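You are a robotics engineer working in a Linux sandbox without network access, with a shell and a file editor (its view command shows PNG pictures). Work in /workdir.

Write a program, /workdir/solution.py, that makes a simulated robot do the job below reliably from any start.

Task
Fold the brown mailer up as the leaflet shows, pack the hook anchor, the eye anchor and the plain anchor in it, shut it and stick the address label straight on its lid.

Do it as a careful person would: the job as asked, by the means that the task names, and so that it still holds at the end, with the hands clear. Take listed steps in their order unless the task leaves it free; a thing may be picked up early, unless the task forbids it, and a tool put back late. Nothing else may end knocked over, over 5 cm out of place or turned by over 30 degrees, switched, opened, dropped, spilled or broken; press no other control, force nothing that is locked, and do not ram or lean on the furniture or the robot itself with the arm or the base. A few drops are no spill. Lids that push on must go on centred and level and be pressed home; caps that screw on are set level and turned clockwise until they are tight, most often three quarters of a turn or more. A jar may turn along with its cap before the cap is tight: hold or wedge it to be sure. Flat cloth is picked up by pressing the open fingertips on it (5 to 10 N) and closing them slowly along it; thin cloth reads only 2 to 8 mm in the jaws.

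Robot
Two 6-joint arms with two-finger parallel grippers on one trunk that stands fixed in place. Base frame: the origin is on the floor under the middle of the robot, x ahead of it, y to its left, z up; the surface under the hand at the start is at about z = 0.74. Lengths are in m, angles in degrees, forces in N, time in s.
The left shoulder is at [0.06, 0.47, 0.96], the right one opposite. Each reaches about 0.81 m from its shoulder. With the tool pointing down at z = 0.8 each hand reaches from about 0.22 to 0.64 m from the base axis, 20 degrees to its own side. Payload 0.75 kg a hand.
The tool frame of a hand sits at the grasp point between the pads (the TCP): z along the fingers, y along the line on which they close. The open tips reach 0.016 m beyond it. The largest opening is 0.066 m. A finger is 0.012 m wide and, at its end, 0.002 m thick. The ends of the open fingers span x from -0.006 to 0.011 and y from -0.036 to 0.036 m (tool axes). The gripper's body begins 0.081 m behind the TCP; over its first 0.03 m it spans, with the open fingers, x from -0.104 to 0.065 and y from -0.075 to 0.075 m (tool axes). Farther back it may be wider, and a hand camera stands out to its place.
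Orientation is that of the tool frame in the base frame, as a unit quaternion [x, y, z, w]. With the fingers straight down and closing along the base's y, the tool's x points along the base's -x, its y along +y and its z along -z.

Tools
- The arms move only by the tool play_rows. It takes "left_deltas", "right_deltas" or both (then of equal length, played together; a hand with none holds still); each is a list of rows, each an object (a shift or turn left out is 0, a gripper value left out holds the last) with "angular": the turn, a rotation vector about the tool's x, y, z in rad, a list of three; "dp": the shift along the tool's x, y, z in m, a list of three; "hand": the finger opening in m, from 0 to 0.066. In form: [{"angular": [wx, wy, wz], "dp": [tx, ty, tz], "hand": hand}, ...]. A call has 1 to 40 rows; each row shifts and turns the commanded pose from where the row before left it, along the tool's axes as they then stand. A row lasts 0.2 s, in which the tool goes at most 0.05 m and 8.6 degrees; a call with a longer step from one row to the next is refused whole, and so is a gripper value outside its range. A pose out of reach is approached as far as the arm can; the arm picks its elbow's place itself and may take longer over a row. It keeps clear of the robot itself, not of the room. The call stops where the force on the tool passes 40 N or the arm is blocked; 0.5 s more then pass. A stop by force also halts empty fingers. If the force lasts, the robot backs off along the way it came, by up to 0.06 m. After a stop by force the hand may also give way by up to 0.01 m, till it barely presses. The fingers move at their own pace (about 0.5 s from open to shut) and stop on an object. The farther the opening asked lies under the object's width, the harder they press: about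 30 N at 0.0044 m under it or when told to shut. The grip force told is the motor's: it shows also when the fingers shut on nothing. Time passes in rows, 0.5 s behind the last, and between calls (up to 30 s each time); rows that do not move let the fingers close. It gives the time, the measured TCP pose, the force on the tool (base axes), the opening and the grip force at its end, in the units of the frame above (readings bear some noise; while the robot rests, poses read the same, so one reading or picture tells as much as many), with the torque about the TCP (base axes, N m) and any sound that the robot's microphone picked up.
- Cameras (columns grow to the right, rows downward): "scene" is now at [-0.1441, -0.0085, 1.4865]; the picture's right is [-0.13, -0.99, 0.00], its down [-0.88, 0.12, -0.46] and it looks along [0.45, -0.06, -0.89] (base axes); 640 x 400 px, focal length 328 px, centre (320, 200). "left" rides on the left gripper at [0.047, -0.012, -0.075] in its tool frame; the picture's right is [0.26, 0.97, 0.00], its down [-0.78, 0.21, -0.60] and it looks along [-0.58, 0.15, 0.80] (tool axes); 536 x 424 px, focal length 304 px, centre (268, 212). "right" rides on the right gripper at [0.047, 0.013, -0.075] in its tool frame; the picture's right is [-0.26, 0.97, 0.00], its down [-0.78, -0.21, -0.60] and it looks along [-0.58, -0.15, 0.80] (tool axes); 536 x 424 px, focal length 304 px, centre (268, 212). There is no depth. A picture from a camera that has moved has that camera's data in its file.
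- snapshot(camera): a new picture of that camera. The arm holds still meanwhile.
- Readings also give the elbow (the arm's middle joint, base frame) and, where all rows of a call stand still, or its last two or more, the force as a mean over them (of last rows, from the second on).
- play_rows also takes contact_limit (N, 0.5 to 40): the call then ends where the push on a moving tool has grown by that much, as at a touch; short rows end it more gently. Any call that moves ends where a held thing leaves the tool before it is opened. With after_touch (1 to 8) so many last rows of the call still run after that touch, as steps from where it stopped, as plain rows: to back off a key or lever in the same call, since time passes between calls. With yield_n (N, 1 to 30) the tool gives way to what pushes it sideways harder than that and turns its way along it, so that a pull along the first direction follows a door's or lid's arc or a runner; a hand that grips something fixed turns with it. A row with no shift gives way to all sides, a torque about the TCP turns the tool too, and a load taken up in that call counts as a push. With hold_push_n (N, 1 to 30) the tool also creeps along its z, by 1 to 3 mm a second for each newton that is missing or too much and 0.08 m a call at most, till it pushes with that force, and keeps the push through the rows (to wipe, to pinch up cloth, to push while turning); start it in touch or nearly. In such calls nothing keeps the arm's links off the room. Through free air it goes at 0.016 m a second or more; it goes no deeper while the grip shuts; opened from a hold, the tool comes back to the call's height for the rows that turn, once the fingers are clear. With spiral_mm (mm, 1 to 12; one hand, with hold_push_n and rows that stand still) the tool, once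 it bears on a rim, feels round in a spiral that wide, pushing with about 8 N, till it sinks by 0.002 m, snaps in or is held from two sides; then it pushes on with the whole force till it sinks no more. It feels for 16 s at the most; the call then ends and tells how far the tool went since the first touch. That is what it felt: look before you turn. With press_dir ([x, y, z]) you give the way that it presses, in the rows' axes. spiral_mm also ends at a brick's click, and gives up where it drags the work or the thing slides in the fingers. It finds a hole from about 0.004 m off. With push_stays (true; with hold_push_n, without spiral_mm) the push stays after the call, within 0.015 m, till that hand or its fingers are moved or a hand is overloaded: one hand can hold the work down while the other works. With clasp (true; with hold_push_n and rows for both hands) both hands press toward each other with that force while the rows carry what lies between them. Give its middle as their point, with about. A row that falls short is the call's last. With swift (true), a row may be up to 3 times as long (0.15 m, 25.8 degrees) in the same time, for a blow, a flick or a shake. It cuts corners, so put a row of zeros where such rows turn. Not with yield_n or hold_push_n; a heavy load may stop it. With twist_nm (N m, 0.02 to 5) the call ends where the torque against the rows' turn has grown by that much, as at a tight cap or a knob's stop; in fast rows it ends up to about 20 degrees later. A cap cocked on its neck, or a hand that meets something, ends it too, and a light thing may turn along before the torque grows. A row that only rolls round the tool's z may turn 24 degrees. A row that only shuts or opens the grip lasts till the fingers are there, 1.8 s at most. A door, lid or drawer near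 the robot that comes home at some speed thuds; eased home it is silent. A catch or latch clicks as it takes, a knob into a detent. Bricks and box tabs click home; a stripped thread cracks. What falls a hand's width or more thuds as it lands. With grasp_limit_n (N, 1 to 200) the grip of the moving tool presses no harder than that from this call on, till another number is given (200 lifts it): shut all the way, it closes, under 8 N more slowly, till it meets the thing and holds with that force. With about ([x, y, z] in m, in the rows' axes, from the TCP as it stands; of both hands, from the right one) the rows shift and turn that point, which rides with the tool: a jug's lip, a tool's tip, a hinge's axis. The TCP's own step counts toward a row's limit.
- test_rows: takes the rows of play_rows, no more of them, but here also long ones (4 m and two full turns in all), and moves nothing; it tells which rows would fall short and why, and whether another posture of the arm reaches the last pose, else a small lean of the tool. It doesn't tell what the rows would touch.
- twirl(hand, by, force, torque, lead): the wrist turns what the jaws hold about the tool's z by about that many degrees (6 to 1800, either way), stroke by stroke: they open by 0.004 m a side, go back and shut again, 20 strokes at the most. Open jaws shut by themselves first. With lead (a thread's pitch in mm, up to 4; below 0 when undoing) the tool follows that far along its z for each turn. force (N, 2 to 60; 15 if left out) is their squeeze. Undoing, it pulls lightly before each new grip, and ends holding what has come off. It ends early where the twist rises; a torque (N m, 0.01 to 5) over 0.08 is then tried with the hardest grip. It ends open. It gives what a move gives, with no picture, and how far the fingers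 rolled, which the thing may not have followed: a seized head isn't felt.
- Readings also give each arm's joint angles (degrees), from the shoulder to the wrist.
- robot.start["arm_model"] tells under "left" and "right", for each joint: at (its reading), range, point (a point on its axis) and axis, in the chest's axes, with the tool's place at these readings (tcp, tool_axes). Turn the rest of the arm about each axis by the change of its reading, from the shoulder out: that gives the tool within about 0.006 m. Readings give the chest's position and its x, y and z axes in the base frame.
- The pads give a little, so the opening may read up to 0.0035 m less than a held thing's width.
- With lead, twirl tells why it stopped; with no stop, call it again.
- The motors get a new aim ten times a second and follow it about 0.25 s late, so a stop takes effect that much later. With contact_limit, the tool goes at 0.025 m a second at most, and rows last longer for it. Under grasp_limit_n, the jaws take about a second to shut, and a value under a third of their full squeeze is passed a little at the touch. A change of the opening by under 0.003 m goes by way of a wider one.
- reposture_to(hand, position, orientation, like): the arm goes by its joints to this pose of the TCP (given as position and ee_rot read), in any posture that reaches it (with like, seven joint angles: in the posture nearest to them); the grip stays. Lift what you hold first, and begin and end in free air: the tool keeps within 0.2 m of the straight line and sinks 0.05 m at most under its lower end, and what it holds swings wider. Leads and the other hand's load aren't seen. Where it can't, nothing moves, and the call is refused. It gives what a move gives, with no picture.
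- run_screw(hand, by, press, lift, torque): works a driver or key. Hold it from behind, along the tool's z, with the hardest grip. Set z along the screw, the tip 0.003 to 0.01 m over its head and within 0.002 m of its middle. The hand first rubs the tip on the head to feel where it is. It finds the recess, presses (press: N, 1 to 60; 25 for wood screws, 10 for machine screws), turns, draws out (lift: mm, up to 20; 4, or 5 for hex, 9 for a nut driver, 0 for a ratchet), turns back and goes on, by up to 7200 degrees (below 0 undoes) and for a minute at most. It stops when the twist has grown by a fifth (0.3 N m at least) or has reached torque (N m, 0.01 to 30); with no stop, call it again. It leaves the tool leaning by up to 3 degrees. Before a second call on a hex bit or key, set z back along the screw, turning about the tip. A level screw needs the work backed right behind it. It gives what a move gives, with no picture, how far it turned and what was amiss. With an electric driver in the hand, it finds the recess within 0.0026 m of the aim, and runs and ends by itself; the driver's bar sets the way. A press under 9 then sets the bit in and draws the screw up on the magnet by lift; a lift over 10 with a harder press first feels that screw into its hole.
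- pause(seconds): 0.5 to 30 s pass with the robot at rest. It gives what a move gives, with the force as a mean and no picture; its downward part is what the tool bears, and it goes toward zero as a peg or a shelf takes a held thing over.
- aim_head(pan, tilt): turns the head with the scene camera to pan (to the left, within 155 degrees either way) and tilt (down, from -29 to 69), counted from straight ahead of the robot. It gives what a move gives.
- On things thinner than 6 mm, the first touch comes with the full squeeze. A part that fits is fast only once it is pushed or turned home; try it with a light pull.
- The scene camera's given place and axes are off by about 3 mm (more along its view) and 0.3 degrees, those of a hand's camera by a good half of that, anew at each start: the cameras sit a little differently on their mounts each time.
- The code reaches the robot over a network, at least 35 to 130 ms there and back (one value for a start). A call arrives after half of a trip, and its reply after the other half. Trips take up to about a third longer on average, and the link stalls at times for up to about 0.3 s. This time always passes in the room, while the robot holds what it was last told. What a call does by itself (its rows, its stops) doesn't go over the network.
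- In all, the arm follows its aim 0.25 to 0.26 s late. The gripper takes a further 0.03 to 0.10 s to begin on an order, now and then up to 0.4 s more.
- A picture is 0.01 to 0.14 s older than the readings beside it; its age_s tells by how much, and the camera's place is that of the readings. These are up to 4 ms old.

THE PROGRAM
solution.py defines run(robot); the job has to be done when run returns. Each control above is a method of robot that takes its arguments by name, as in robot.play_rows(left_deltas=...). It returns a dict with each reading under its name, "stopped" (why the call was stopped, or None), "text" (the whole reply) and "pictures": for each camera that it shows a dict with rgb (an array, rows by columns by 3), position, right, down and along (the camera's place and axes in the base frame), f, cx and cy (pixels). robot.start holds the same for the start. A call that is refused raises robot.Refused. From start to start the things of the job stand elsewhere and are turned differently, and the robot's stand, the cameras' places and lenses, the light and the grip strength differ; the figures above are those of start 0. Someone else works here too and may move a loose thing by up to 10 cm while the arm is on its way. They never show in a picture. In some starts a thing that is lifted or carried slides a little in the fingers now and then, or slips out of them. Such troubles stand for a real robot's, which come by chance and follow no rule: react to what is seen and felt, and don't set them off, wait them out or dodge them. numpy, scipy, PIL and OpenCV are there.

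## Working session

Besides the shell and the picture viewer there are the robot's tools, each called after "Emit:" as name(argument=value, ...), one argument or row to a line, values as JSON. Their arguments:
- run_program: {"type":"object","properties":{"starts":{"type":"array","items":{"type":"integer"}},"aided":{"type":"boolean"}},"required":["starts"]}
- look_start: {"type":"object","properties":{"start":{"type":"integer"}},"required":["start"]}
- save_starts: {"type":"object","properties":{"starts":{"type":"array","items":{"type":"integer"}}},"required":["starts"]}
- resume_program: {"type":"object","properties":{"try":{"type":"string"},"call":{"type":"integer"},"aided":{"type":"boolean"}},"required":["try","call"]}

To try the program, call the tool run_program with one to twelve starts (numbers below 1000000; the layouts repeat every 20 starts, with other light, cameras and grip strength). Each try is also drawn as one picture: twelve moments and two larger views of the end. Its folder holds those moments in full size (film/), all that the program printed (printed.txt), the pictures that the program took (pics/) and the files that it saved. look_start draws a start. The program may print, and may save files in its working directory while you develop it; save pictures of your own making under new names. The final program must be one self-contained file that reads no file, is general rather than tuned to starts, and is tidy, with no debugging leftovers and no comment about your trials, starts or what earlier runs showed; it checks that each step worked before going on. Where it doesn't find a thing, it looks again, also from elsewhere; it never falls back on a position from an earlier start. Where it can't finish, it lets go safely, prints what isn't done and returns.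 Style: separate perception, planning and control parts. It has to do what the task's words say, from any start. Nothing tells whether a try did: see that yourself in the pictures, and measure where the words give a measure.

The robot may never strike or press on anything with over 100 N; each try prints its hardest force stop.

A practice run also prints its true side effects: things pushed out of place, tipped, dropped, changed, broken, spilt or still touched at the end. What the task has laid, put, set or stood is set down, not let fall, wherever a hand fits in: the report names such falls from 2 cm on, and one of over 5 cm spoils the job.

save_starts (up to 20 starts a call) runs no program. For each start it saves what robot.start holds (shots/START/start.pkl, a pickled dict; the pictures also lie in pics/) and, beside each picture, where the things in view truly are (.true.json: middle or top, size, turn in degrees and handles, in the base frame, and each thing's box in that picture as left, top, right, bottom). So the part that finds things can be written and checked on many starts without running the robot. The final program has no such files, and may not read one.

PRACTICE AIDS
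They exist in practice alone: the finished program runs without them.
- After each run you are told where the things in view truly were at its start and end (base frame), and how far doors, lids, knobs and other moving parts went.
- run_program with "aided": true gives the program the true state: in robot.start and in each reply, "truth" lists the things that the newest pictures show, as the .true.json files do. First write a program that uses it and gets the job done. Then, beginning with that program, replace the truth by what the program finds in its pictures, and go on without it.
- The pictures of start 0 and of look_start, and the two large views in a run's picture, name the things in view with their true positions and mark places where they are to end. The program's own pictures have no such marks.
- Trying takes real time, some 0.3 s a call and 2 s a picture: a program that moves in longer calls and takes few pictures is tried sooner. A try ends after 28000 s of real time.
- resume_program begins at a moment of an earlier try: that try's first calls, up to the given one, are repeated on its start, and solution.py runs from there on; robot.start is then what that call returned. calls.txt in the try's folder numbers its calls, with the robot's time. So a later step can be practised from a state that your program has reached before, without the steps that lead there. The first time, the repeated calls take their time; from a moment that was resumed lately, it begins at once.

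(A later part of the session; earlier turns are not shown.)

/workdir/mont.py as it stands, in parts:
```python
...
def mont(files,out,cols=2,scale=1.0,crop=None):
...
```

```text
Not done: gauge the arms; raise the front wall; raise the back wall; fold the ears in on the right; roll the side on the right; fold the ears in on the left; roll the side on the left; seat the sides; pack the hook anchor; pack the eye anchor; pack the plain anchor; bend the wings; bend the flap; square the wings; shut the lid; stick the label on; smooth the label; have the label straight

start 204: the program ran to its end; ended at 1206 s after 432 calls; force stops 0; side effects: none; picture: runs/065_start204/film.png
truly, at the start (base frame, m): brown mailer middle [0.264, -0.036, 0.741], turned -83.0 degrees; hook anchor middle [0.346, -0.369, 0.755], turned -90.0 degrees; brown mailer inside top [0.268, -0.036, 0.743], turned -83.0 degrees; eye anchor middle [0.411, -0.369, 0.755], turned -90.0 degrees; plain anchor middle [0.477, -0.35, 0.756], turned -90.0 degrees; address label middle [0.406, 0.279, 0.815], turned -88.0 degrees; brown mailer back wall middle [0.349, -0.025, 0.741], turned to -0.0 degrees (shut 90.0, open 0.0); brown mailer left outer wall middle [0.248, 0.09, 0.741], turned to -0.0 degrees (shut 90.0, open 0.0); brown mailer left back ear middle [0.332, 0.093, 0.741], turned to 0.0 degrees (shut 90.0, open 0.0); brown mailer left wall top middle [0.244, 0.122, 0.741], turned to 0.0 degrees (shut 90.0, open 0.0); orange sample tray middle [0.41, -0.365, 0.748], turned -90.0 degrees; brown mailer lid middle [0.432, -0.015, 0.741], turned to -0.0 degrees (shut 90.0, open 0.0); brown mailer left inner wall middle [0.24, 0.154, 0.741], turned to 0.0 degrees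 (shut 90.0, open 0.0); brown mailer left lid wing middle [0.419, 0.093, 0.741], turned to 0.0 degrees (shut 90.0, open 0.0); brown mailer right back ear middle [0.363, -0.144, 0.741], turned to 0.0 degrees (shut 90.0, open 0.0); brown mailer right outer wall middle [0.28, -0.163, 0.741], turned to -0.0 degrees (shut 90.0, open 0.0)
truly, at the end (base frame, m): address label middle [0.389, -0.054, 0.799], turned -91.0 degrees; orange sample tray middle [0.408, -0.366, 0.748], turned -90.0 degrees; label feeder middle [0.449, 0.28, 0.777], turned -88.0 degrees; teal t-shirt middle [0.527, 0.469, 0.777]; blue shorts middle [0.532, -0.559, 0.772]; brown mailer right wall top middle [0.391, -0.129, 0.8], turned to 86.0 degrees (shut 90.0, open 0.0); brown mailer left wall top middle [0.393, 0.061, 0.8], turned to 81.2 degrees (shut 90.0, open 0.0)
truly, parts that move: brown mailer back wall turns from 90 (shut) to 0 (open) degrees: -0 at the start, -0.1 to 91.3 on the way, 91.3 at the end; brown mailer left outer wall turns from 90 (shut) to 0 (open) degrees: -0 at the start, -0.2 to 90.4 on the way, 89.6 at the end; brown mailer left back ear turns from 90 (shut) to 0 (open) degrees: 0 at the start, -16.7 to 151.4 on the way, 89.5 at the end; brown mailer left wall top turns from 90 (shut) to 0 (open) degrees: 0 at the start, -0.2 to 81.2 on the way, 81.2 at the end; brown mailer lid turns from 90 (shut) to 0 (open) degrees: -0 at the start, -1.2 to 91.1 on the way, 91.1 at the end; brown mailer left inner wall turns from 90 (shut) to 0 (open) degrees: 0 at the start, 0 to 109.8 on the way, 98 at the end; brown mailer left lid wing turns from 90 (shut) to 0 (open) degrees: 0 at the start, 0 to 172 on the way, 98.5 at the end; brown mailer right back ear turns from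 90 (shut) to 0 (open) degrees: 0 at the start, -18.1 to 147.8 on the way, 89.5 at the end
Trying to raise the back wall: the mailer does not look as expected.

start 207: the program ran to its end; ended at 1089 s after 387 calls; force stops 0; side effects: none; picture: runs/065_start207/film.png
truly, at the start (base frame, m): brown mailer middle [0.323, -0.001, 0.741], turned -104.0 degrees; hook anchor middle [0.396, -0.319, 0.755], turned -90.0 degrees; brown mailer inside top [0.327, -0.002, 0.743], turned -104.0 degrees; eye anchor middle [0.461, -0.319, 0.755], turned -90.0 degrees; plain anchor middle [0.527, -0.3, 0.756], turned -90.0 degrees; address label middle [0.49, 0.299, 0.815], turned -118.0 degrees; brown mailer left outer wall middle [0.353, 0.123, 0.741], turned to -0.0 degrees (shut 90.0, open 0.0); brown mailer left back ear middle [0.433, 0.096, 0.741], turned to 0.0 degrees (shut 90.0, open 0.0); brown mailer left wall top middle [0.361, 0.155, 0.741], turned to 0.0 degrees (shut 90.0, open 0.0); brown mailer back wall middle [0.406, -0.021, 0.741], turned to -0.0 degrees (shut 90.0, open 0.0); brown mailer left front ear middle [0.269, 0.136, 0.741], turned to -0.0 degrees (shut 90.0, open 0.0); brown mailer left inner wall middle [0.368, 0.185, 0.741], turned to 0.0 degrees (shut 90.0, open 0.0); brown mailer front wall middle [0.24, 0.019, 0.741], turned to 0.0 degrees (shut 90.0, open 0.0); brown mailer left lid wing middle [0.514, 0.064, 0.741], turned to 0.0 degrees (shut 90.0, open 0.0); brown mailer lid middle [0.487, -0.041, 0.741], turned to -0.0 degrees (shut 90.0, open 0.0); brown mailer right outer wall middle [0.292, -0.125, 0.741], turned to -0.0 degrees (shut 90.0, open 0.0)
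truly, at the end (base frame, m): address label middle [0.403, -0.051, 0.799], turned -90.0 degrees; orange sample tray middle [0.458, -0.316, 0.748], turned -90.0 degrees; label feeder middle [0.528, 0.279, 0.777], turned -118.0 degrees; teal t-shirt middle [0.577, 0.519, 0.777]; blue shorts middle [0.582, -0.509, 0.772]; brown mailer right wall top middle [0.406, -0.123, 0.8], turned to 85.4 degrees (shut 90.0, open 0.0); brown mailer right inner wall middle [0.406, -0.12, 0.772], turned to 93.9 degrees (shut 90.0, open 0.0); brown mailer left wall top middle [0.407, 0.067, 0.8], turned to 79.5 degrees (shut 90.0, open 0.0); brown mailer left inner wall middle [0.407, 0.063, 0.772], turned to 99.7 degrees (shut 90.0, open 0.0)
truly, parts that move: brown mailer left outer wall turns from 90 (shut) to 0 (open) degrees: -0 at the start, -0.5 to 90.4 on the way, 89.6 at the end; brown mailer left back ear turns from 90 (shut) to 0 (open) degrees: 0 at the start, -17.1 to 154.8 on the way, 89.5 at the end; brown mailer left wall top turns from 90 (shut) to 0 (open) degrees: 0 at the start, -0.1 to 79.5 on the way, 79.5 at the end; brown mailer back wall turns from 90 (shut) to 0 (open) degrees: -0 at the start, -0.1 to 91.3 on the way, 91.3 at the end; brown mailer left front ear turns from 90 (shut) to 0 (open) degrees: -0 at the start, -24.5 to 145.4 on the way, 89.5 at the end; brown mailer left inner wall turns from 90 (shut) to 0 (open) degrees: 0 at the start, 0 to 110.3 on the way, 99.7 at the end; brown mailer front wall turns from 90 (shut) to 0 (open) degrees: 0 at the start, 0 to 145.2 on the way, 84.8 at the end; brown mailer left lid wing turns from 90 (shut) to 0 (open) degrees: 0 at the start, 0 to 172 on the way, 98.4 at the end

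start 208: the program ran to its end; ended at 1144 s after 411 calls; force stops 0; side effects: none; picture: runs/065_start208/film.png
truly, at the start (base frame, m): brown mailer middle [0.357, 0.003, 0.741], turned -96.0 degrees; hook anchor middle [0.396, -0.369, 0.755], turned -90.0 degrees; brown mailer inside top [0.361, 0.002, 0.743], turned -96.0 degrees; eye anchor middle [0.461, -0.369, 0.755], turned -90.0 degrees; plain anchor middle [0.527, -0.35, 0.756], turned -90.0 degrees; address label middle [0.437, 0.296, 0.815], turned -114.0 degrees; orange sample tray middle [0.46, -0.365, 0.748], turned -90.0 degrees; brown mailer front wall middle [0.272, 0.012, 0.741], turned to 0.0 degrees (shut 90.0, open 0.0); brown mailer left front ear middle [0.286, 0.131, 0.741], turned to -0.0 degrees (shut 90.0, open 0.0); brown mailer right front ear middle [0.261, -0.108, 0.741], turned to -0.0 degrees (shut 90.0, open 0.0); brown mailer left outer wall middle [0.371, 0.13, 0.741], turned to -0.0 degrees (shut 90.0, open 0.0); brown mailer right inner wall middle [0.337, -0.188, 0.741], turned to 0.0 degrees (shut 90.0, open 0.0); brown mailer right outer wall middle [0.344, -0.124, 0.741], turned to -0.0 degrees (shut 90.0, open 0.0); brown mailer back wall middle [0.442, -0.006, 0.741], turned to -0.0 degrees (shut 90.0, open 0.0); brown mailer left wall top middle [0.374, 0.162, 0.741], turned to 0.0 degrees (shut 90.0, open 0.0); blue shorts middle [0.582, -0.559, 0.772]
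truly, at the end (base frame, m): address label middle [0.394, -0.051, 0.799], turned -90.0 degrees; orange sample tray middle [0.458, -0.366, 0.748], turned -90.0 degrees; label feeder middle [0.476, 0.278, 0.777], turned -114.0 degrees; teal t-shirt middle [0.577, 0.469, 0.777]; brown mailer right wall top middle [0.4, -0.12, 0.799], turned to 92.4 degrees (shut 90.0, open 0.0); blue shorts middle [0.582, -0.559, 0.772]; brown mailer right inner wall middle [0.4, -0.117, 0.771], turned to 86.9 degrees (shut 90.0, open 0.0); brown mailer left wall top middle [0.396, 0.07, 0.799], turned to 92.6 degrees (shut 90.0, open 0.0); brown mailer left inner wall middle [0.396, 0.066, 0.771], turned to 86.7 degrees (shut 90.0, open 0.0)
truly, parts that move: brown mailer front wall turns from 90 (shut) to 0 (open) degrees: 0 at the start, 0 to 146.9 on the way, 85.7 at the end; brown mailer left front ear turns from 90 (shut) to 0 (open) degrees: -0 at the start, -27.9 to 143.1 on the way, 89.5 at the end; brown mailer right front ear turns from 90 (shut) to 0 (open) degrees: -0 at the start, -25 to 144.9 on the way, 89.5 at the end; brown mailer left outer wall turns from 90 (shut) to 0 (open) degrees: -0 at the start, -3.3 to 90.4 on the way, 89.5 at the end; brown mailer right inner wall turns from 90 (shut) to 0 (open) degrees: 0 at the start, 0 to 109.7 on the way, 86.9 at the end; brown mailer right outer wall turns from 90 (shut) to 0 (open) degrees: -0 at the start, -0.2 to 90.4 on the way, 89.5 at the end; brown mailer back wall turns from 90 (shut) to 0 (open) degrees: -0 at the start, -0.1 to 91.3 on the way, 91.3 at the end; brown mailer left wall top turns from 90 (shut) to 0 (open) degrees: 0 at the start, -0.5 to 94 on the way, 92.6 at the end

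start 209: the program ran to its end; ended at 1134 s after 420 calls; force stops 0; side effects: none; picture: runs/065_start209/film.png
truly, at the start (base frame, m): brown mailer middle [0.341, 0.05, 0.741], turned -73.0 degrees; hook anchor middle [0.396, -0.319, 0.755], turned -90.0 degrees; brown mailer inside top [0.345, 0.051, 0.743], turned -73.0 degrees; eye anchor middle [0.461, -0.319, 0.755], turned -90.0 degrees; plain anchor middle [0.527, -0.3, 0.756], turned -90.0 degrees; address label middle [0.469, 0.3, 0.815], turned -86.0 degrees; brown mailer right inner wall middle [0.395, -0.134, 0.741], turned to 0.0 degrees (shut 90.0, open 0.0); brown mailer right wall top middle [0.386, -0.103, 0.741], turned to 0.0 degrees (shut 90.0, open 0.0); brown mailer back wall middle [0.423, 0.074, 0.741], turned to -0.0 degrees (shut 90.0, open 0.0); orange sample tray middle [0.46, -0.315, 0.748], turned -90.0 degrees; brown mailer left outer wall middle [0.305, 0.172, 0.741], turned to -0.0 degrees (shut 90.0, open 0.0); brown mailer right front ear middle [0.294, -0.089, 0.741], turned to -0.0 degrees (shut 90.0, open 0.0); brown mailer right outer wall middle [0.377, -0.072, 0.741], turned to -0.0 degrees (shut 90.0, open 0.0); brown mailer left back ear middle [0.388, 0.189, 0.741], turned to 0.0 degrees (shut 90.0, open 0.0); brown mailer front wall middle [0.259, 0.026, 0.741], turned to 0.0 degrees (shut 90.0, open 0.0); brown mailer left wall top middle [0.295, 0.203, 0.741], turned to 0.0 degrees (shut 90.0, open 0.0)
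truly, at the end (base frame, m): address label middle [0.389, -0.049, 0.799], turned -93.0 degrees; orange sample tray middle [0.453, -0.316, 0.748], turned -90.0 degrees; label feeder middle [0.512, 0.303, 0.777], turned -86.0 degrees; teal t-shirt middle [0.577, 0.519, 0.777]; blue shorts middle [0.582, -0.509, 0.772]; brown mailer right wall top middle [0.393, -0.12, 0.8], turned to 87.6 degrees (shut 90.0, open 0.0); brown mailer left wall top middle [0.402, 0.07, 0.8], turned to 85.1 degrees (shut 90.0, open 0.0)
truly, parts that move: brown mailer right inner wall turns from 90 (shut) to 0 (open) degrees: 0 at the start, 0 to 109.4 on the way, 91.7 at the end; brown mailer right wall top turns from 90 (shut) to 0 (open) degrees: 0 at the start, 0 to 91.3 on the way, 87.6 at the end; brown mailer back wall turns from 90 (shut) to 0 (open) degrees: -0 at the start, -0.1 to 91.3 on the way, 91.3 at the end; brown mailer left outer wall turns from 90 (shut) to 0 (open) degrees: -0 at the start, -1.2 to 90.4 on the way, 89.5 at the end; brown mailer right front ear turns from 90 (shut) to 0 (open) degrees: -0 at the start, -25.3 to 151 on the way, 89.5 at the end; brown mailer right outer wall turns from 90 (shut) to 0 (open) degrees: -0 at the start, -0.2 to 90.4 on the way, 89.5 at the end; brown mailer left back ear turns from 90 (shut) to 0 (open) degrees: 0 at the start, -20 to 153.9 on the way, 89.5 at the end; brown mailer front wall turns from 90 (shut) to 0 (open) degrees: 0 at the start, 0 to 147 on the way, 86 at the end

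start 213: the program ran to its end; ended at 1093 s after 401 calls; force stops 0; side effects: none; picture: runs/065_start213/film.png
truly, at the start (base frame, m): brown mailer middle [0.346, -0.023, 0.741], turned -105.0 degrees; hook anchor middle [0.396, -0.319, 0.755], turned -90.0 degrees; brown mailer inside top [0.35, -0.024, 0.743], turned -105.0 degrees; eye anchor middle [0.461, -0.319, 0.755], turned -90.0 degrees; plain anchor middle [0.527, -0.3, 0.756], turned -90.0 degrees; address label middle [0.46, 0.323, 0.815], turned -117.0 degrees; orange sample tray middle [0.46, -0.315, 0.748], turned -90.0 degrees; brown mailer right lid wing middle [0.481, -0.172, 0.741], turned to 0.0 degrees (shut 90.0, open 0.0); blue shorts middle [0.582, -0.509, 0.772]; brown mailer right back ear middle [0.395, -0.161, 0.741], turned to 0.0 degrees (shut 90.0, open 0.0); brown mailer front wall middle [0.264, 0.0, 0.741], turned to 0.0 degrees (shut 90.0, open 0.0); brown mailer right inner wall middle [0.295, -0.207, 0.741], turned to 0.0 degrees (shut 90.0, open 0.0); brown mailer left front ear middle [0.297, 0.115, 0.741], turned to -0.0 degrees (shut 90.0, open 0.0); brown mailer right wall top middle [0.303, -0.177, 0.741], turned to 0.0 degrees (shut 90.0, open 0.0); brown mailer left outer wall middle [0.38, 0.1, 0.741], turned to -0.0 degrees (shut 90.0, open 0.0); brown mailer right outer wall middle [0.312, -0.145, 0.741], turned to -0.0 degrees (shut 90.0, open 0.0)
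truly, at the end (base frame, m): brown mailer middle [0.406, -0.02, 0.741], turned -89.0 degrees; hook anchor middle [0.444, -0.023, 0.753], turned -87.0 degrees; brown mailer inside top [0.41, -0.02, 0.743], turned -89.0 degrees; eye anchor middle [0.392, -0.03, 0.754], turned -76.0 degrees; plain anchor middle [0.409, 0.011, 0.752], turned -89.0 degrees; address label middle [0.46, 0.323, 0.815], turned -117.0 degrees; orange sample tray middle [0.452, -0.319, 0.748], turned -90.0 degrees; label feeder middle [0.498, 0.304, 0.777], turned -117.0 degrees; teal t-shirt middle [0.577, 0.519, 0.777]; blue shorts middle [0.582, -0.509, 0.772]; brown mailer right lid wing middle [0.405, -0.105, 0.815], turned to 95.7 degrees (shut 90.0, open 0.0); brown mailer right wall top middle [0.408, -0.115, 0.799], turned to 91.1 degrees (shut 90.0, open 0.0); brown mailer right inner wall middle [0.408, -0.111, 0.771], turned to 88.1 degrees (shut 90.0, open 0.0); brown mailer left wall top middle [0.404, 0.075, 0.8], turned to 81.6 degrees (shut 90.0, open 0.0); brown mailer left lid wing middle [0.401, 0.065, 0.815], turned to 95.7 degrees (shut 90.0, open 0.0); brown mailer left outer wall middle [0.404, 0.079, 0.771], turned to 89.6 degrees (shut 90.0, open 0.0)
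truly, parts that move: brown mailer right lid wing turns from 90 (shut) to 0 (open) degrees: 0 at the start, 0 to 172 on the way, 95.7 at the end; brown mailer right back ear turns from 90 (shut) to 0 (open) degrees: 0 at the start, -24.9 to 152.2 on the way, 89.5 at the end; brown mailer front wall turns from 90 (shut) to 0 (open) degrees: 0 at the start, 0 to 147.6 on the way, 87.3 at the end; brown mailer right inner wall turns from 90 (shut) to 0 (open) degrees: 0 at the start, 0 to 109.3 on the way, 88.1 at the end; brown mailer left front ear turns from 90 (shut) to 0 (open) degrees: -0 at the start, -31 to 148.1 on the way, 89.5 at the end; brown mailer right wall top turns from 90 (shut) to 0 (open) degrees: 0 at the start, 0 to 92 on the way, 91.1 at the end; brown mailer left outer wall turns from 90 (shut) to 0 (open) degrees: -0 at the start, -3.1 to 90.4 on the way, 89.6 at the end; brown mailer right outer wall turns from 90 (shut) to 0 (open) degrees: -0 at the start, -0.2 to 90.4 on the way, 89.5 at the end
Trying to pack the plain anchor: the anchor is not in the fingers.
Trying to shut the lid: the lid sprang back.
Trying to shut the lid: the lid sprang back.
Trying to shut the lid: the mailer does not look as expected.
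Trying to shut the lid: the mailer does not look as expected.
Not done: shut the lid; stick the label on; smooth the label; have the label straight

start 216: the program ran to its end; ended at 1148 s after 409 calls; force stops 0; side effects: none; picture: runs/065_start216/film.png
truly, at the start (base frame, m): brown mailer middle [0.335, 0.02, 0.741], turned -83.0 degrees; hook anchor middle [0.628, -0.264, 0.755], turned 100.0 degrees; brown mailer inside top [0.339, 0.021, 0.743], turned -83.0 degrees; eye anchor middle [0.564, -0.275, 0.755], turned 100.0 degrees; plain anchor middle [0.502, -0.305, 0.756], turned 100.0 degrees; address label middle [0.395, 0.322, 0.815], turned -98.0 degrees; brown mailer back wall middle [0.42, 0.031, 0.741], turned to -0.0 degrees (shut 90.0, open 0.0); brown mailer left outer wall middle [0.319, 0.147, 0.741], turned to -0.0 degrees (shut 90.0, open 0.0); brown mailer left back ear middle [0.403, 0.15, 0.741], turned to 0.0 degrees (shut 90.0, open 0.0); brown mailer front wall middle [0.251, 0.009, 0.741], turned to 0.0 degrees (shut 90.0, open 0.0); brown mailer left wall top middle [0.315, 0.179, 0.741], turned to 0.0 degrees (shut 90.0, open 0.0); brown mailer left front ear middle [0.236, 0.128, 0.741], turned to -0.0 degrees (shut 90.0, open 0.0); brown mailer right inner wall middle [0.36, -0.17, 0.741], turned to 0.0 degrees (shut 90.0, open 0.0); brown mailer left inner wall middle [0.311, 0.21, 0.741], turned to 0.0 degrees (shut 90.0, open 0.0); brown mailer lid middle [0.503, 0.042, 0.741], turned to -0.0 degrees (shut 90.0, open 0.0); brown mailer right wall top middle [0.356, -0.138, 0.741], turned to 0.0 degrees (shut 90.0, open 0.0)
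truly, at the end (base frame, m): address label middle [0.385, -0.058, 0.799], turned -92.0 degrees; label feeder middle [0.438, 0.316, 0.777], turned -98.0 degrees; teal t-shirt middle [0.577, 0.519, 0.777]; blue shorts middle [0.582, -0.509, 0.772]; brown mailer right wall top middle [0.39, -0.131, 0.799], turned to 90.8 degrees (shut 90.0, open 0.0); orange sample tray middle [0.555, -0.281, 0.748], turned 99.0 degrees; brown mailer right inner wall middle [0.39, -0.127, 0.771], turned to 88.5 degrees (shut 90.0, open 0.0); brown mailer left wall top middle [0.397, 0.059, 0.8], turned to 82.9 degrees (shut 90.0, open 0.0); brown mailer left inner wall middle [0.397, 0.056, 0.772], turned to 96.4 degrees (shut 90.0, open 0.0)
truly, parts that move: brown mailer back wall turns from 90 (shut) to 0 (open) degrees: -0 at the start, -0.1 to 91.3 on the way, 91.3 at the end; brown mailer left outer wall turns from 90 (shut) to 0 (open) degrees: -0 at the start, -0.6 to 90.4 on the way, 89.6 at the end; brown mailer left back ear turns from 90 (shut) to 0 (open) degrees: 0 at the start, -18.2 to 154.2 on the way, 89.5 at the end; brown mailer front wall turns from 90 (shut) to 0 (open) degrees: 0 at the start, 0 to 145.5 on the way, 85.2 at the end; brown mailer left wall top turns from 90 (shut) to 0 (open) degrees: 0 at the start, -0.2 to 83 on the way, 82.9 at the end; brown mailer left front ear turns from 90 (shut) to 0 (open) degrees: -0 at the start, -25.5 to 150.9 on the way, 89.5 at the end; brown mailer right inner wall turns from 90 (shut) to 0 (open) degrees: 0 at the start, 0 to 109.4 on the way, 88.5 at the end; brown mailer left inner wall turns from 90 (shut) to 0 (open) degrees: 0 at the start, 0 to 109.8 on the way, 96.4 at the end
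Trying to raise the back wall: a pose is out of the right arm's reach.

start 218: the program ran to its end; ended at 995 s after 364 calls; force stops 0; side effects: none; picture: runs/065_start218/film.png
truly, at the start (base frame, m): brown mailer middle [0.323, -0.007, 0.741], turned -89.0 degrees; hook anchor middle [0.396, -0.319, 0.755], turned -90.0 degrees; brown mailer inside top [0.327, -0.006, 0.743], turned -89.0 degrees; eye anchor middle [0.461, -0.319, 0.755], turned -90.0 degrees; plain anchor middle [0.527, -0.3, 0.756], turned -90.0 degrees; address label middle [0.493, 0.302, 0.815], turned -59.0 degrees; brown mailer left outer wall middle [0.321, 0.121, 0.741], turned to -0.0 degrees (shut 90.0, open 0.0); brown mailer left back ear middle [0.406, 0.114, 0.741], turned to 0.0 degrees (shut 90.0, open 0.0); brown mailer left wall top middle [0.321, 0.153, 0.741], turned to 0.0 degrees (shut 90.0, open 0.0); brown mailer left inner wall middle [0.321, 0.185, 0.741], turned to 0.0 degrees (shut 90.0, open 0.0); brown mailer left front ear middle [0.237, 0.112, 0.741], turned to -0.0 degrees (shut 90.0, open 0.0); brown mailer back wall middle [0.408, -0.006, 0.741], turned to -0.0 degrees (shut 90.0, open 0.0); brown mailer front wall middle [0.237, -0.007, 0.741], turned to 0.0 degrees (shut 90.0, open 0.0); brown mailer left lid wing middle [0.492, 0.104, 0.741], turned to 0.0 degrees (shut 90.0, open 0.0); brown mailer lid middle [0.492, -0.005, 0.741], turned to -0.0 degrees (shut 90.0, open 0.0); brown mailer right inner wall middle [0.325, -0.198, 0.741], turned to 0.0 degrees (shut 90.0, open 0.0)
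truly, at the end (base frame, m): brown mailer middle [0.399, -0.02, 0.741], turned -93.0 degrees; hook anchor middle [0.439, -0.025, 0.753], turned -94.0 degrees; brown mailer inside top [0.403, -0.02, 0.743], turned -93.0 degrees; eye anchor middle [0.388, -0.027, 0.754], turned -78.0 degrees; plain anchor middle [0.406, 0.009, 0.752], turned -92.0 degrees; address label middle [0.493, 0.302, 0.815], turned -59.0 degrees; orange sample tray middle [0.461, -0.316, 0.748], turned -90.0 degrees; label feeder middle [0.53, 0.324, 0.777], turned -59.0 degrees; teal t-shirt middle [0.577, 0.519, 0.777]; blue shorts middle [0.582, -0.509, 0.772]; brown mailer right wall top middle [0.395, -0.115, 0.8], turned to 80.1 degrees (shut 90.0, open 0.0); brown mailer right inner wall middle [0.395, -0.111, 0.772], turned to 99.0 degrees (shut 90.0, open 0.0); brown mailer right lid wing middle [0.396, -0.104, 0.776], turned to 98.5 degrees (shut 90.0, open 0.0); brown mailer left wall top middle [0.404, 0.075, 0.8], turned to 80.6 degrees (shut 90.0, open 0.0); brown mailer left outer wall middle [0.404, 0.078, 0.771], turned to 89.6 degrees (shut 90.0, open 0.0); brown mailer left inner wall middle [0.404, 0.071, 0.772], turned to 98.6 degrees (shut 90.0, open 0.0)
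truly, parts that move: brown mailer left outer wall turns from 90 (shut) to 0 (open) degrees: -0 at the start, -3.1 to 90.4 on the way, 89.6 at the end; brown mailer left back ear turns from 90 (shut) to 0 (open) degrees: 0 at the start, -13.1 to 149.8 on the way, 89.5 at the end; brown mailer left wall top turns from 90 (shut) to 0 (open) degrees: 0 at the start, -0.2 to 80.6 on the way, 80.6 at the end; brown mailer left inner wall turns from 90 (shut) to 0 (open) degrees: 0 at the start, 0 to 110.3 on the way, 98.6 at the end; brown mailer left front ear turns from 90 (shut) to 0 (open) degrees: -0 at the start, -28.2 to 149.7 on the way, 89.5 at the end; brown mailer back wall turns from 90 (shut) to 0 (open) degrees: -0 at the start, -0.1 to 91.3 on the way, 91.3 at the end; brown mailer front wall turns from 90 (shut) to 0 (open) degrees: 0 at the start, 0 to 147.1 on the way, 86.2 at the end; brown mailer left lid wing turns from 90 (shut) to 0 (open) degrees: 0 at the start, 0 to 172 on the way, 98.3 at the end
Trying to stick the label on: the left arm cannot reach its work.
Trying to stick the label on: the left arm cannot reach its work.
Trying to stick the label on: the left arm cannot reach its work.
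Trying to stick the label on: the left arm cannot reach its work.
Not done: stick the label on; smooth the label; have the label straight

start 219: the program ran to its end; ended at 1174 s after 427 calls; force stops 0; side effects: none; picture: runs/065_start219/film.png
truly, at the start (base frame, m): brown mailer middle [0.255, -0.074, 0.741], turned -95.0 degrees; hook anchor middle [0.346, -0.319, 0.755], turned -90.0 degrees; brown mailer inside top [0.259, -0.074, 0.743], turned -95.0 degrees; eye anchor middle [0.411, -0.319, 0.755], turned -90.0 degrees; plain anchor middle [0.477, -0.3, 0.756], turned -90.0 degrees; address label middle [0.43, 0.26, 0.815], turned -91.0 degrees; brown mailer left outer wall middle [0.266, 0.053, 0.741], turned to -0.0 degrees (shut 90.0, open 0.0); brown mailer left back ear middle [0.349, 0.038, 0.741], turned to 0.0 degrees (shut 90.0, open 0.0); brown mailer back wall middle [0.34, -0.081, 0.741], turned to -0.0 degrees (shut 90.0, open 0.0); brown mailer left wall top middle [0.269, 0.086, 0.741], turned to 0.0 degrees (shut 90.0, open 0.0); brown mailer left inner wall middle [0.272, 0.117, 0.741], turned to 0.0 degrees (shut 90.0, open 0.0); brown mailer left lid wing middle [0.434, 0.019, 0.741], turned to 0.0 degrees (shut 90.0, open 0.0); brown mailer lid middle [0.424, -0.089, 0.741], turned to -0.0 degrees (shut 90.0, open 0.0); brown mailer right outer wall middle [0.243, -0.201, 0.741], turned to -0.0 degrees (shut 90.0, open 0.0); brown mailer right back ear middle [0.328, -0.201, 0.741], turned to 0.0 degrees (shut 90.0, open 0.0); brown mailer right wall top middle [0.24, -0.233, 0.741], turned to 0.0 degrees (shut 90.0, open 0.0)
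truly, at the end (base frame, m): address label middle [0.39, -0.042, 0.799], turned -92.0 degrees; orange sample tray middle [0.416, -0.313, 0.748], turned -93.0 degrees; blue shorts middle [0.532, -0.509, 0.772]; teal t-shirt middle [0.527, 0.519, 0.777]; label feeder middle [0.473, 0.26, 0.777], turned -91.0 degrees; brown mailer right wall top middle [0.391, -0.119, 0.8], turned to 80.9 degrees (shut 90.0, open 0.0); brown mailer right inner wall middle [0.391, -0.115, 0.772], turned to 98.3 degrees (shut 90.0, open 0.0); brown mailer left wall top middle [0.396, 0.072, 0.799], turned to 93.3 degrees (shut 90.0, open 0.0); brown mailer left inner wall middle [0.396, 0.068, 0.771], turned to 85.9 degrees (shut 90.0, open 0.0)
truly, parts that move: brown mailer left outer wall turns from 90 (shut) to 0 (open) degrees: -0 at the start, -2.9 to 90.4 on the way, 89.5 at the end; brown mailer left back ear turns from 90 (shut) to 0 (open) degrees: 0 at the start, -23.9 to 153.8 on the way, 89.5 at the end; brown mailer back wall turns from 90 (shut) to 0 (open) degrees: -0 at the start, -0.1 to 91.3 on the way, 91.3 at the end; brown mailer left wall top turns from 90 (shut) to 0 (open) degrees: 0 at the start, -0.2 to 94.9 on the way, 93.3 at the end; brown mailer left inner wall turns from 90 (shut) to 0 (open) degrees: 0 at the start, 0 to 109.4 on the way, 85.9 at the end; brown mailer left lid wing turns from 90 (shut) to 0 (open) degrees: 0 at the start, 0 to 172 on the way, 98.4 at the end; brown mailer lid turns from 90 (shut) to 0 (open) degrees: -0 at the start, -1 to 91.1 on the way, 91.1 at the end; brown mailer right outer wall turns from 90 (shut) to 0 (open) degrees: -0 at the start, -0.2 to 90.4 on the way, 89.6 at the end

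start 214: the program ran to its end; ended at 1180 s after 431 calls; force stops 0; side effects: none; picture: runs/065_start214/film.png
truly, at the start (base frame, m): brown mailer middle [0.303, -0.048, 0.741], turned -66.0 degrees; hook anchor middle [0.346, -0.369, 0.755], turned -90.0 degrees; brown mailer inside top [0.307, -0.046, 0.743], turned -66.0 degrees; eye anchor middle [0.411, -0.369, 0.755], turned -90.0 degrees; plain anchor middle [0.477, -0.35, 0.756], turned -90.0 degrees; address label middle [0.436, 0.296, 0.815], turned -123.0 degrees; orange sample tray middle [0.41, -0.365, 0.748], turned -90.0 degrees; brown mailer right inner wall middle [0.381, -0.223, 0.741], turned to 0.0 degrees (shut 90.0, open 0.0); brown mailer left outer wall middle [0.252, 0.069, 0.741], turned to -0.0 degrees (shut 90.0, open 0.0); brown mailer left back ear middle [0.332, 0.096, 0.741], turned to 0.0 degrees (shut 90.0, open 0.0); brown mailer left wall top middle [0.239, 0.098, 0.741], turned to 0.0 degrees (shut 90.0, open 0.0); brown mailer right wall top middle [0.368, -0.194, 0.741], turned to 0.0 degrees (shut 90.0, open 0.0); brown mailer back wall middle [0.382, -0.013, 0.741], turned to -0.0 degrees (shut 90.0, open 0.0); brown mailer left inner wall middle [0.226, 0.127, 0.741], turned to 0.0 degrees (shut 90.0, open 0.0); blue shorts middle [0.532, -0.559, 0.772]; brown mailer front wall middle [0.225, -0.082, 0.741], turned to 0.0 degrees (shut 90.0, open 0.0)
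truly, at the end (base frame, m): address label middle [0.435, 0.297, 0.816], turned -122.0 degrees; orange sample tray middle [0.407, -0.365, 0.748], turned -90.0 degrees; teal t-shirt middle [0.527, 0.469, 0.777]; label feeder middle [0.472, 0.273, 0.777], turned -123.0 degrees; blue shorts middle [0.532, -0.559, 0.772]; brown mailer right wall top middle [0.394, -0.123, 0.799], turned to 92.4 degrees (shut 90.0, open 0.0); brown mailer left wall top middle [0.397, 0.067, 0.8], turned to 83.4 degrees (shut 90.0, open 0.0)
truly, parts that move: brown mailer right inner wall turns from 90 (shut) to 0 (open) degrees: 0 at the start, 0 to 109.6 on the way, 86.9 at the end; brown mailer left outer wall turns from 90 (shut) to 0 (open) degrees: -0 at the start, -0.8 to 90.4 on the way, 89.5 at the end; brown mailer left back ear turns from 90 (shut) to 0 (open) degrees: 0 at the start, -19.6 to 156.2 on the way, 89.5 at the end; brown mailer left wall top turns from 90 (shut) to 0 (open) degrees: 0 at the start, -0.1 to 83.6 on the way, 83.4 at the end; brown mailer right wall top turns from 90 (shut) to 0 (open) degrees: 0 at the start, 0 to 93.8 on the way, 92.4 at the end; brown mailer back wall turns from 90 (shut) to 0 (open) degrees: -0 at the start, -0 to 91.3 on the way, 85.1 at the end; brown mailer left inner wall turns from 90 (shut) to 0 (open) degrees: 0 at the start, 0 to 109.5 on the way, 95.8 at the end; brown mailer front wall turns from 90 (shut) to 0 (open) degrees: 0 at the start, 0 to 144.4 on the way, 84.9 at the end
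Trying to raise the back wall: the edge did not come up.
Trying to stick the label on: the mailer does not look as expected.
Trying to stick the label on: the mailer does not look as expected.
Trying to stick the label on: the mailer does not look as expected.
Trying to stick the label on: the mailer does not look as expected.
Not done: stick the label on; smooth the label; have the label straight
```

```bash
cd /workdir; ls runs/065_start203 runs/065_start203/pics | head -30; cat mont.py | head -20; tail -5 runs/065_start213/calls.txt | cut -c1-200; ls runs/065_start213/pics | tail -24 | tr '\n' ' '; ls runs/065_start214/pics | tail -40 | grep png | tr '\n' ' '
```

```text
runs/065_start203:
calls.txt
film
film.png
pics
printed.txt
solution.py

runs/065_start203/pics:
000_left.json
000_left.png
000_right.json
000_right.png
000_scene.json
000_scene.png
003_scene.json
003_scene.png
006_scene.json
006_scene.png
008_scene.json
008_scene.png
010_scene.json
010_scene.png
013_scene.json
013_scene.png
016_scene.json
016_scene.png
018_scene.json
018_scene.png
020_scene.json
import sys
from PIL import Image
def mont(files,out,cols=2,scale=1.0,crop=None):
    ims=[Image.open(f).convert('RGB') for f in files]
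    if crop: ims=[i.crop(crop) for i in ims]
    ims=[i.resize((int(i.width*scale),int(i.height*scale)),Image.LANCZOS) for i in ims]
    w=max(i.width for i in ims);h=max(i.height for i in ims)
    rows=(len(ims)+cols-1)//cols
    M=Image.new('RGB',(w*cols,h*rows))
    for k,i in enumerate(ims): M.paste(i,((k%cols)*w,(k//cols)*h))
    M.save(out)
if __name__=='__main__':
    mont(sys.argv[4:],sys.argv[1],int(sys.argv[2]),float(sys.argv[3]))
397 1083.9 s snapshot
398 1086.3 s play_rows
399 1087.7 s play_rows
400 1089.3 s play_rows
401 1093.0 s play_rows
393_right.json 393_right.png 395_scene.json 395_scene.png 397_right.json 397_right.png 406_right.json 406_right.png 413_scene.json 413_scene.png 415_right.json 415_right.png 422_right.json 422_right.png 427_scene.json 427_scene.png 429_scene.json 429_scene.png 431_right.json 431_right.png 437_scene.json 437_scene.png 439_right.json 439_right.png 401_scene.png 403_left.png 404_right.png 408_left.png 409_right.png 411_scene.png 413_right.png 420_right.png 422_scene.png 425_left.png 426_right.png 433_scene.png 436_left.png 441_right.png 446_scene.png 448_right.png 453_scene.png 455_right.png 460_scene.png 462_right.png 
```

```bash
cd /workdir; P=runs/065_start213/pics; Q=runs/065_start214/pics; python3 mont.py v/a.png 4 0.8 runs/065_start203/pics/003_scene.png $P/395_scene.png $P/397_right.png $P/406_right.png $P/415_right.png $P/422_right.png $P/431_right.png $P/439_right.png $Q/413_right.png $Q/420_right.png $Q/433_scene.png $Q/441_right.png; head -3 runs/065_start213/calls.txt
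```

```text
1 3.1 s play_rows
2 4.2 s aim_head
3 4.3 s snapshot
```

View /workdir/v/a.png

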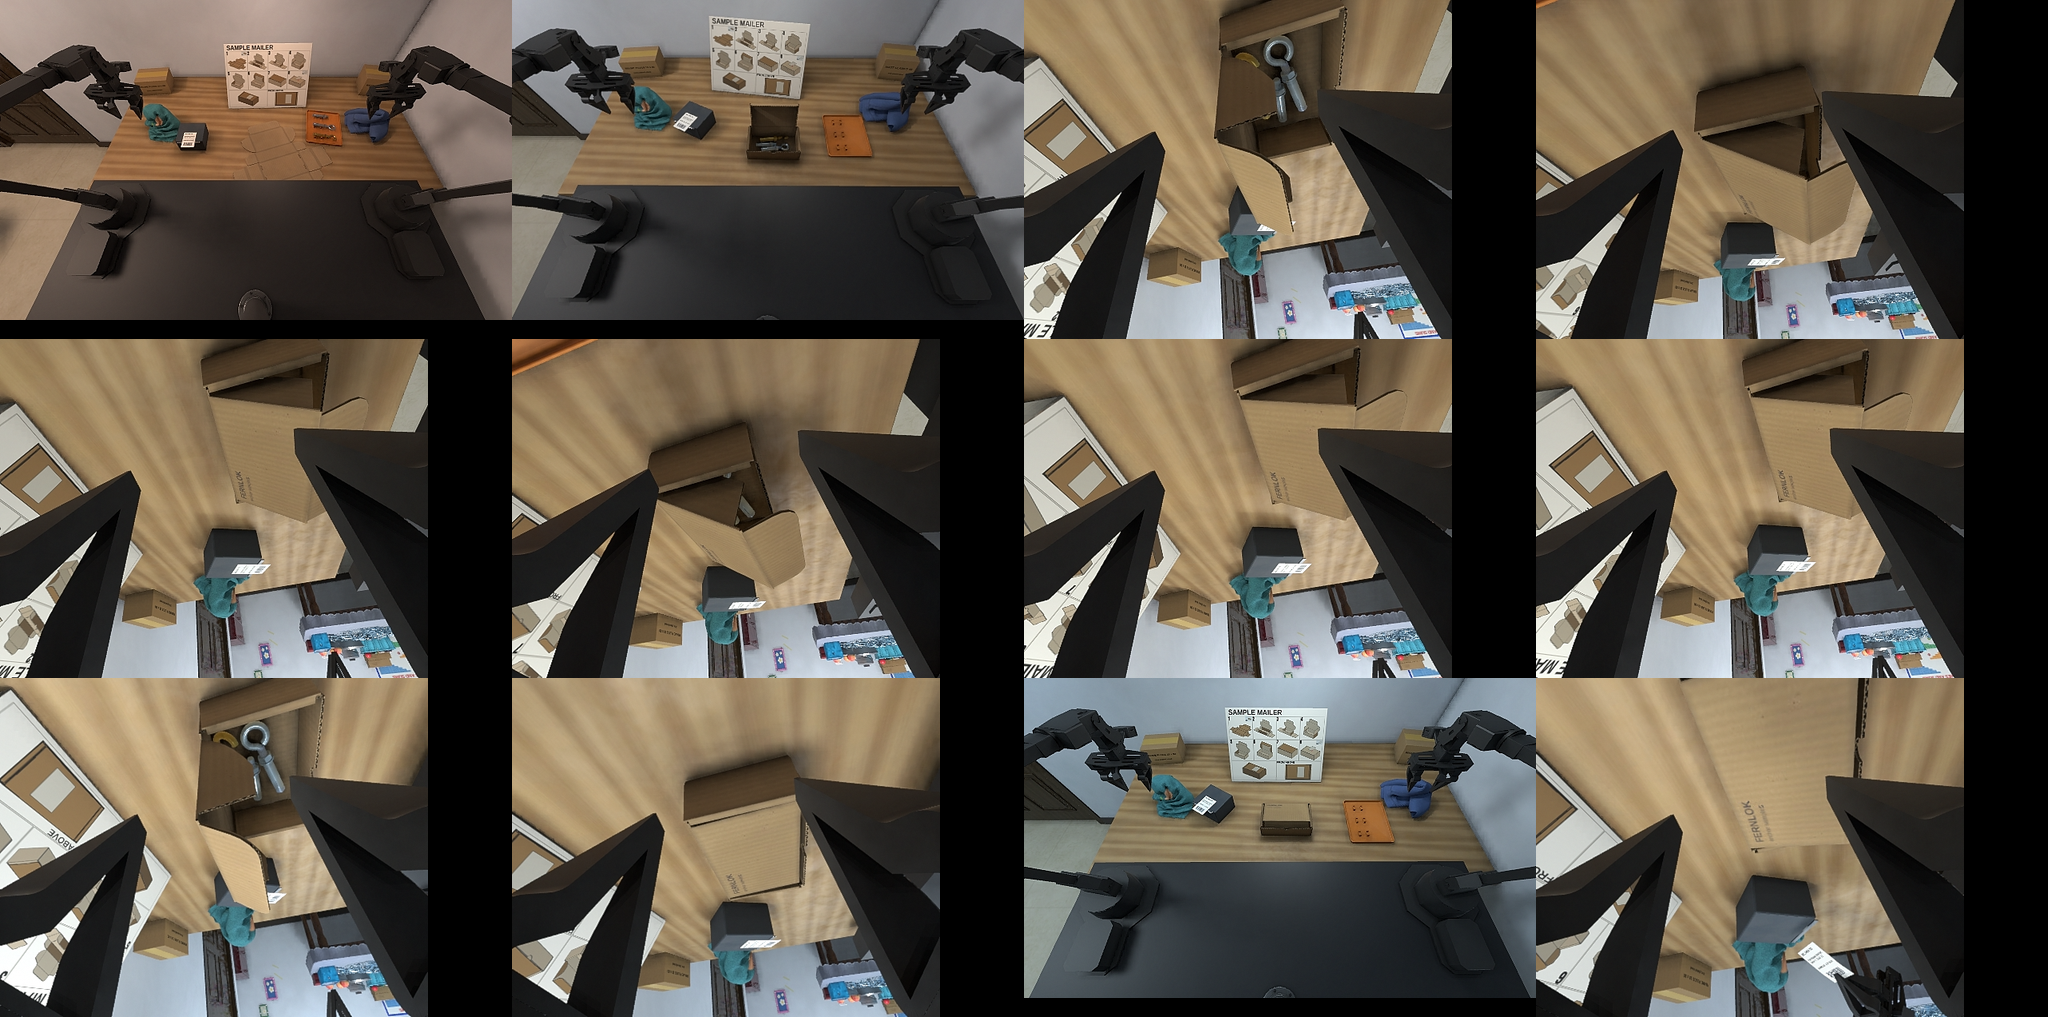

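```bash
cd /workdir; grep -h -o ' B=[0-9]*' runs/064_start101/trace.txt | uniq -c | tr '\n' ' ' | sed 's/  */ /g' | cut -c1-600; echo; for d in runs/064*; do echo -n "$d $(grep -h variant $d/printed.txt) "; sed -n '/## .* bend the flap/,/## .* stick the label/p' $d/printed.txt | grep -E 'shut_lid|bend_flap' | grep -E 'work|hover' | sed -E 's/.*(work|hover) ([a-z_]*):[0-9]* r\(([-0-9,]*)\) e\(([-0-9.,]*)\) F\(([-0-9,]*)\) w([0-9.]*)/\1 e(\4) w\6/' | tr '\n' '|' | cut -c1-330; echo; done
```

```text
 8 B= 1 B=0 10 B= 23 B=0 1 B=8 1 B=32 16 B=34 8 B=82 9 B=81 2 B=76 23 B=75 1 B=90 164 B=86 41 B=91 

runs/064_start101 variant A work e(5.3,0.4,1.1) w1.8 T=108|hover e(-3.6,-0.4,-2.4) w65.9 F=86 B=86 Lid=-1 T=62|work e(-0.3,6.4,8.2) w51.9 F=86 Lid=47 T=112|hover e(-1.3,3.1,2.5) w46.8 F=86 B=91 Lid=54 T=115|work e(1.0,-3.0,-2.3) w59.9 F=86 Lid=91 T=88|

runs/064_start106 variant B work e(2.8,0.5,0.2) w1.8 T=108|hover e(-3.8,-0.3,-1.2) w66.2 F=86 B=87 Lid=-1 T=62|work e(1.7,3.1,5.2) w42.7 F=86 Lid=51 T=123|hover e(-1.1,1.7,2.0) w43.5 F=86 B=91 Lid=54 T=120|work e(0.8,-3.6,-2.7) w60.3 F=86 Lid=91 T=88|

runs/064_start110 variant A work e(3.6,-0.2,2.6) w1.8 T=107|hover e(-3.0,-1.4,-0.9) w66.2 F=87 B=87 Lid=-1 T=61|work e(0.2,4.9,5.4) w52.1 F=87 Lid=49 T=113|hover e(-1.2,1.7,2.3) w47.4 F=87 B=91 Lid=53 T=116|work e(4.3,-3.3,-1.8) w60.2 F=87 Lid=91 T=88|

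runs/064_start111 variant C work e(2.9,-0.8,1.1) w1.7 T=107|hover e(-0.9,-1.5,-1.8) w65.7 F=86 B=86 Lid=-1 T=61|work e(-1.7,6.0,7.8) w39.2 F=86 Lid=54 T=116|hover e(3.4,0.8,-0.4) w41.9 F=86 B=91 Lid=60 T=111|work e(5.2,-6.2,-3.7) w60.4 F=86 Lid=91 T=88|

runs/064_start112 variant D work e(3.6,0.2,1.1) w1.4 T=108|hover e(-3.2,-0.8,-2.2) w65.1 F=86 B=86 Lid=-1 T=61|work e(5.9,-2.8,5.6) w65.8 F=86 Lid=36 T=62|hover e(5.5,-2.2,3.5) w65.9 F=86 B=91 Lid=37 T=62|work e(10.0,4.3,23.8) w60.3 F=86 Lid=18 T=101 box(-62,4,-0) tilt3|hover e(0.1,0.6,-1.1) w65.7 F=86 B=91 Lid=14 T=60|hover e(-0.8,-1.8,-1.0) w65.7 F=86 B=

runs/064_start114 variant E work e(7.5,-2.9,3.2) w2.0 T=108|hover e(-2.3,1.0,-1.3) w66.3 F=86 B=85 Lid=-1 T=61|work e(-0.2,0.9,4.8) w48.3 F=86 Lid=49 T=116|hover e(3.4,1.8,7.6) w54.3 F=86 B=91 Lid=41 T=116|work e(5.2,-4.1,-2.6) w59.8 F=85 Lid=91 T=88|

runs/064_start115 variant B work e(4.2,1.3,1.3) w2.0 T=108|hover e(-2.9,-1.6,-3.3) w66.0 F=85~ B=85 Lid=-1 T=62|work e(1.6,5.5,4.4) w47.2 F=85 Lid=53 T=113|hover e(-2.9,0.9,-0.2) w47.9 F=85 B=91 Lid=60 T=103|work e(1.0,-4.6,-3.3) w60.5 F=84 Lid=91 T=88|

runs/064_start117 variant A work e(3.3,1.3,1.2) w2.0 T=108|hover e(-3.7,0.3,-2.6) w66.2 F=86~ B=85 Lid=-1 T=62|work e(-1.9,3.8,4.8) w46.9 F=86 Lid=53 T=111|hover e(-1.0,1.2,-0.6) w49.2 F=86 B=91 Lid=57 T=109|work e(6.0,-4.8,-1.3) w60.6 F=86 Lid=91 T=88|

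runs/064_start120 variant D work e(1.1,3.5,1.6) w1.8 T=106|hover e(-4.3,-1.1,-2.9) w65.7 F=86 B=86 Lid=-1 T=60|

runs/064_start125 variant C work e(3.7,-1.1,3.2) w2.0 T=106|hover e(-3.0,0.4,-1.4) w65.9 F=86 B=85 Lid=-1 T=61|work e(-2.0,8.0,5.6) w47.3 F=86 Lid=54 T=110|hover e(3.1,1.2,3.8) w36.9 F=86 B=91 Lid=59 T=116|work e(5.7,-5.2,-2.5) w60.3 F=85 Lid=91 T=88|

runs/064_start136 variant A 
runs/064_start139 variant E work e(3.7,0.4,1.4) w2.0 T=108|hover e(-3.7,0.3,-1.4) w65.8 F=85~ B=85 Lid=-1 T=61|work e(2.5,6.3,7.9) w47.4 F=85 Lid=48 T=116|hover e(-0.6,5.4,2.4) w47.2 F=85 B=91 Lid=53 T=116|work e(6.3,-4.7,-0.9) w60.1 F=85 Lid=91 T=88|
```

```bash
cd /workdir; Q=runs/065_start214/pics; python3 - <<'EOF'
from mont import mont
Q='runs/065_start214/pics/'
mont([Q+f'{n}_scene.png' for n in (411,422,433,446,460)]+['runs/065_start209/pics/'+sorted(f for f in __import__('os').listdir('runs/065_start209/pics') if f.endswith('scene.png'))[-3]],'v/a.png',3,4,(260,110,410,230))
mont([Q+f'{n}_right.png' for n in (420,426,441)],'v/b.png',3,1.2)
EOF
grep -n snapshot runs/065_start214/calls.txt | tail -16 | tr '\n' ' '; ls runs/065_start214/film
```

```text
369:369 1022.9 s snapshot 371:371 1027.0 s snapshot 373:373 1032.7 s snapshot 380:380 1063.5 s snapshot 382:382 1068.3 s snapshot 385:385 1080.4 s snapshot 386:386 1080.9 s snapshot 393:393 1098.5 s snapshot 396:396 1105.3 s snapshot 401:401 1117.3 s snapshot 406:406 1125.6 s snapshot 408:408 1130.9 s snapshot 413:413 1139.4 s snapshot 415:415 1145.1 s snapshot 420:420 1153.7 s snapshot 422:422 1159.0 s snapshot 00_0s.png
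01_57s.png
02_126s.png
03_192s.png
04_302s.png
05_454s.png
06_666s.png
07_754s.png
08_850s.png
09_943s.png
10_1099s.png
11_1180s.png
```

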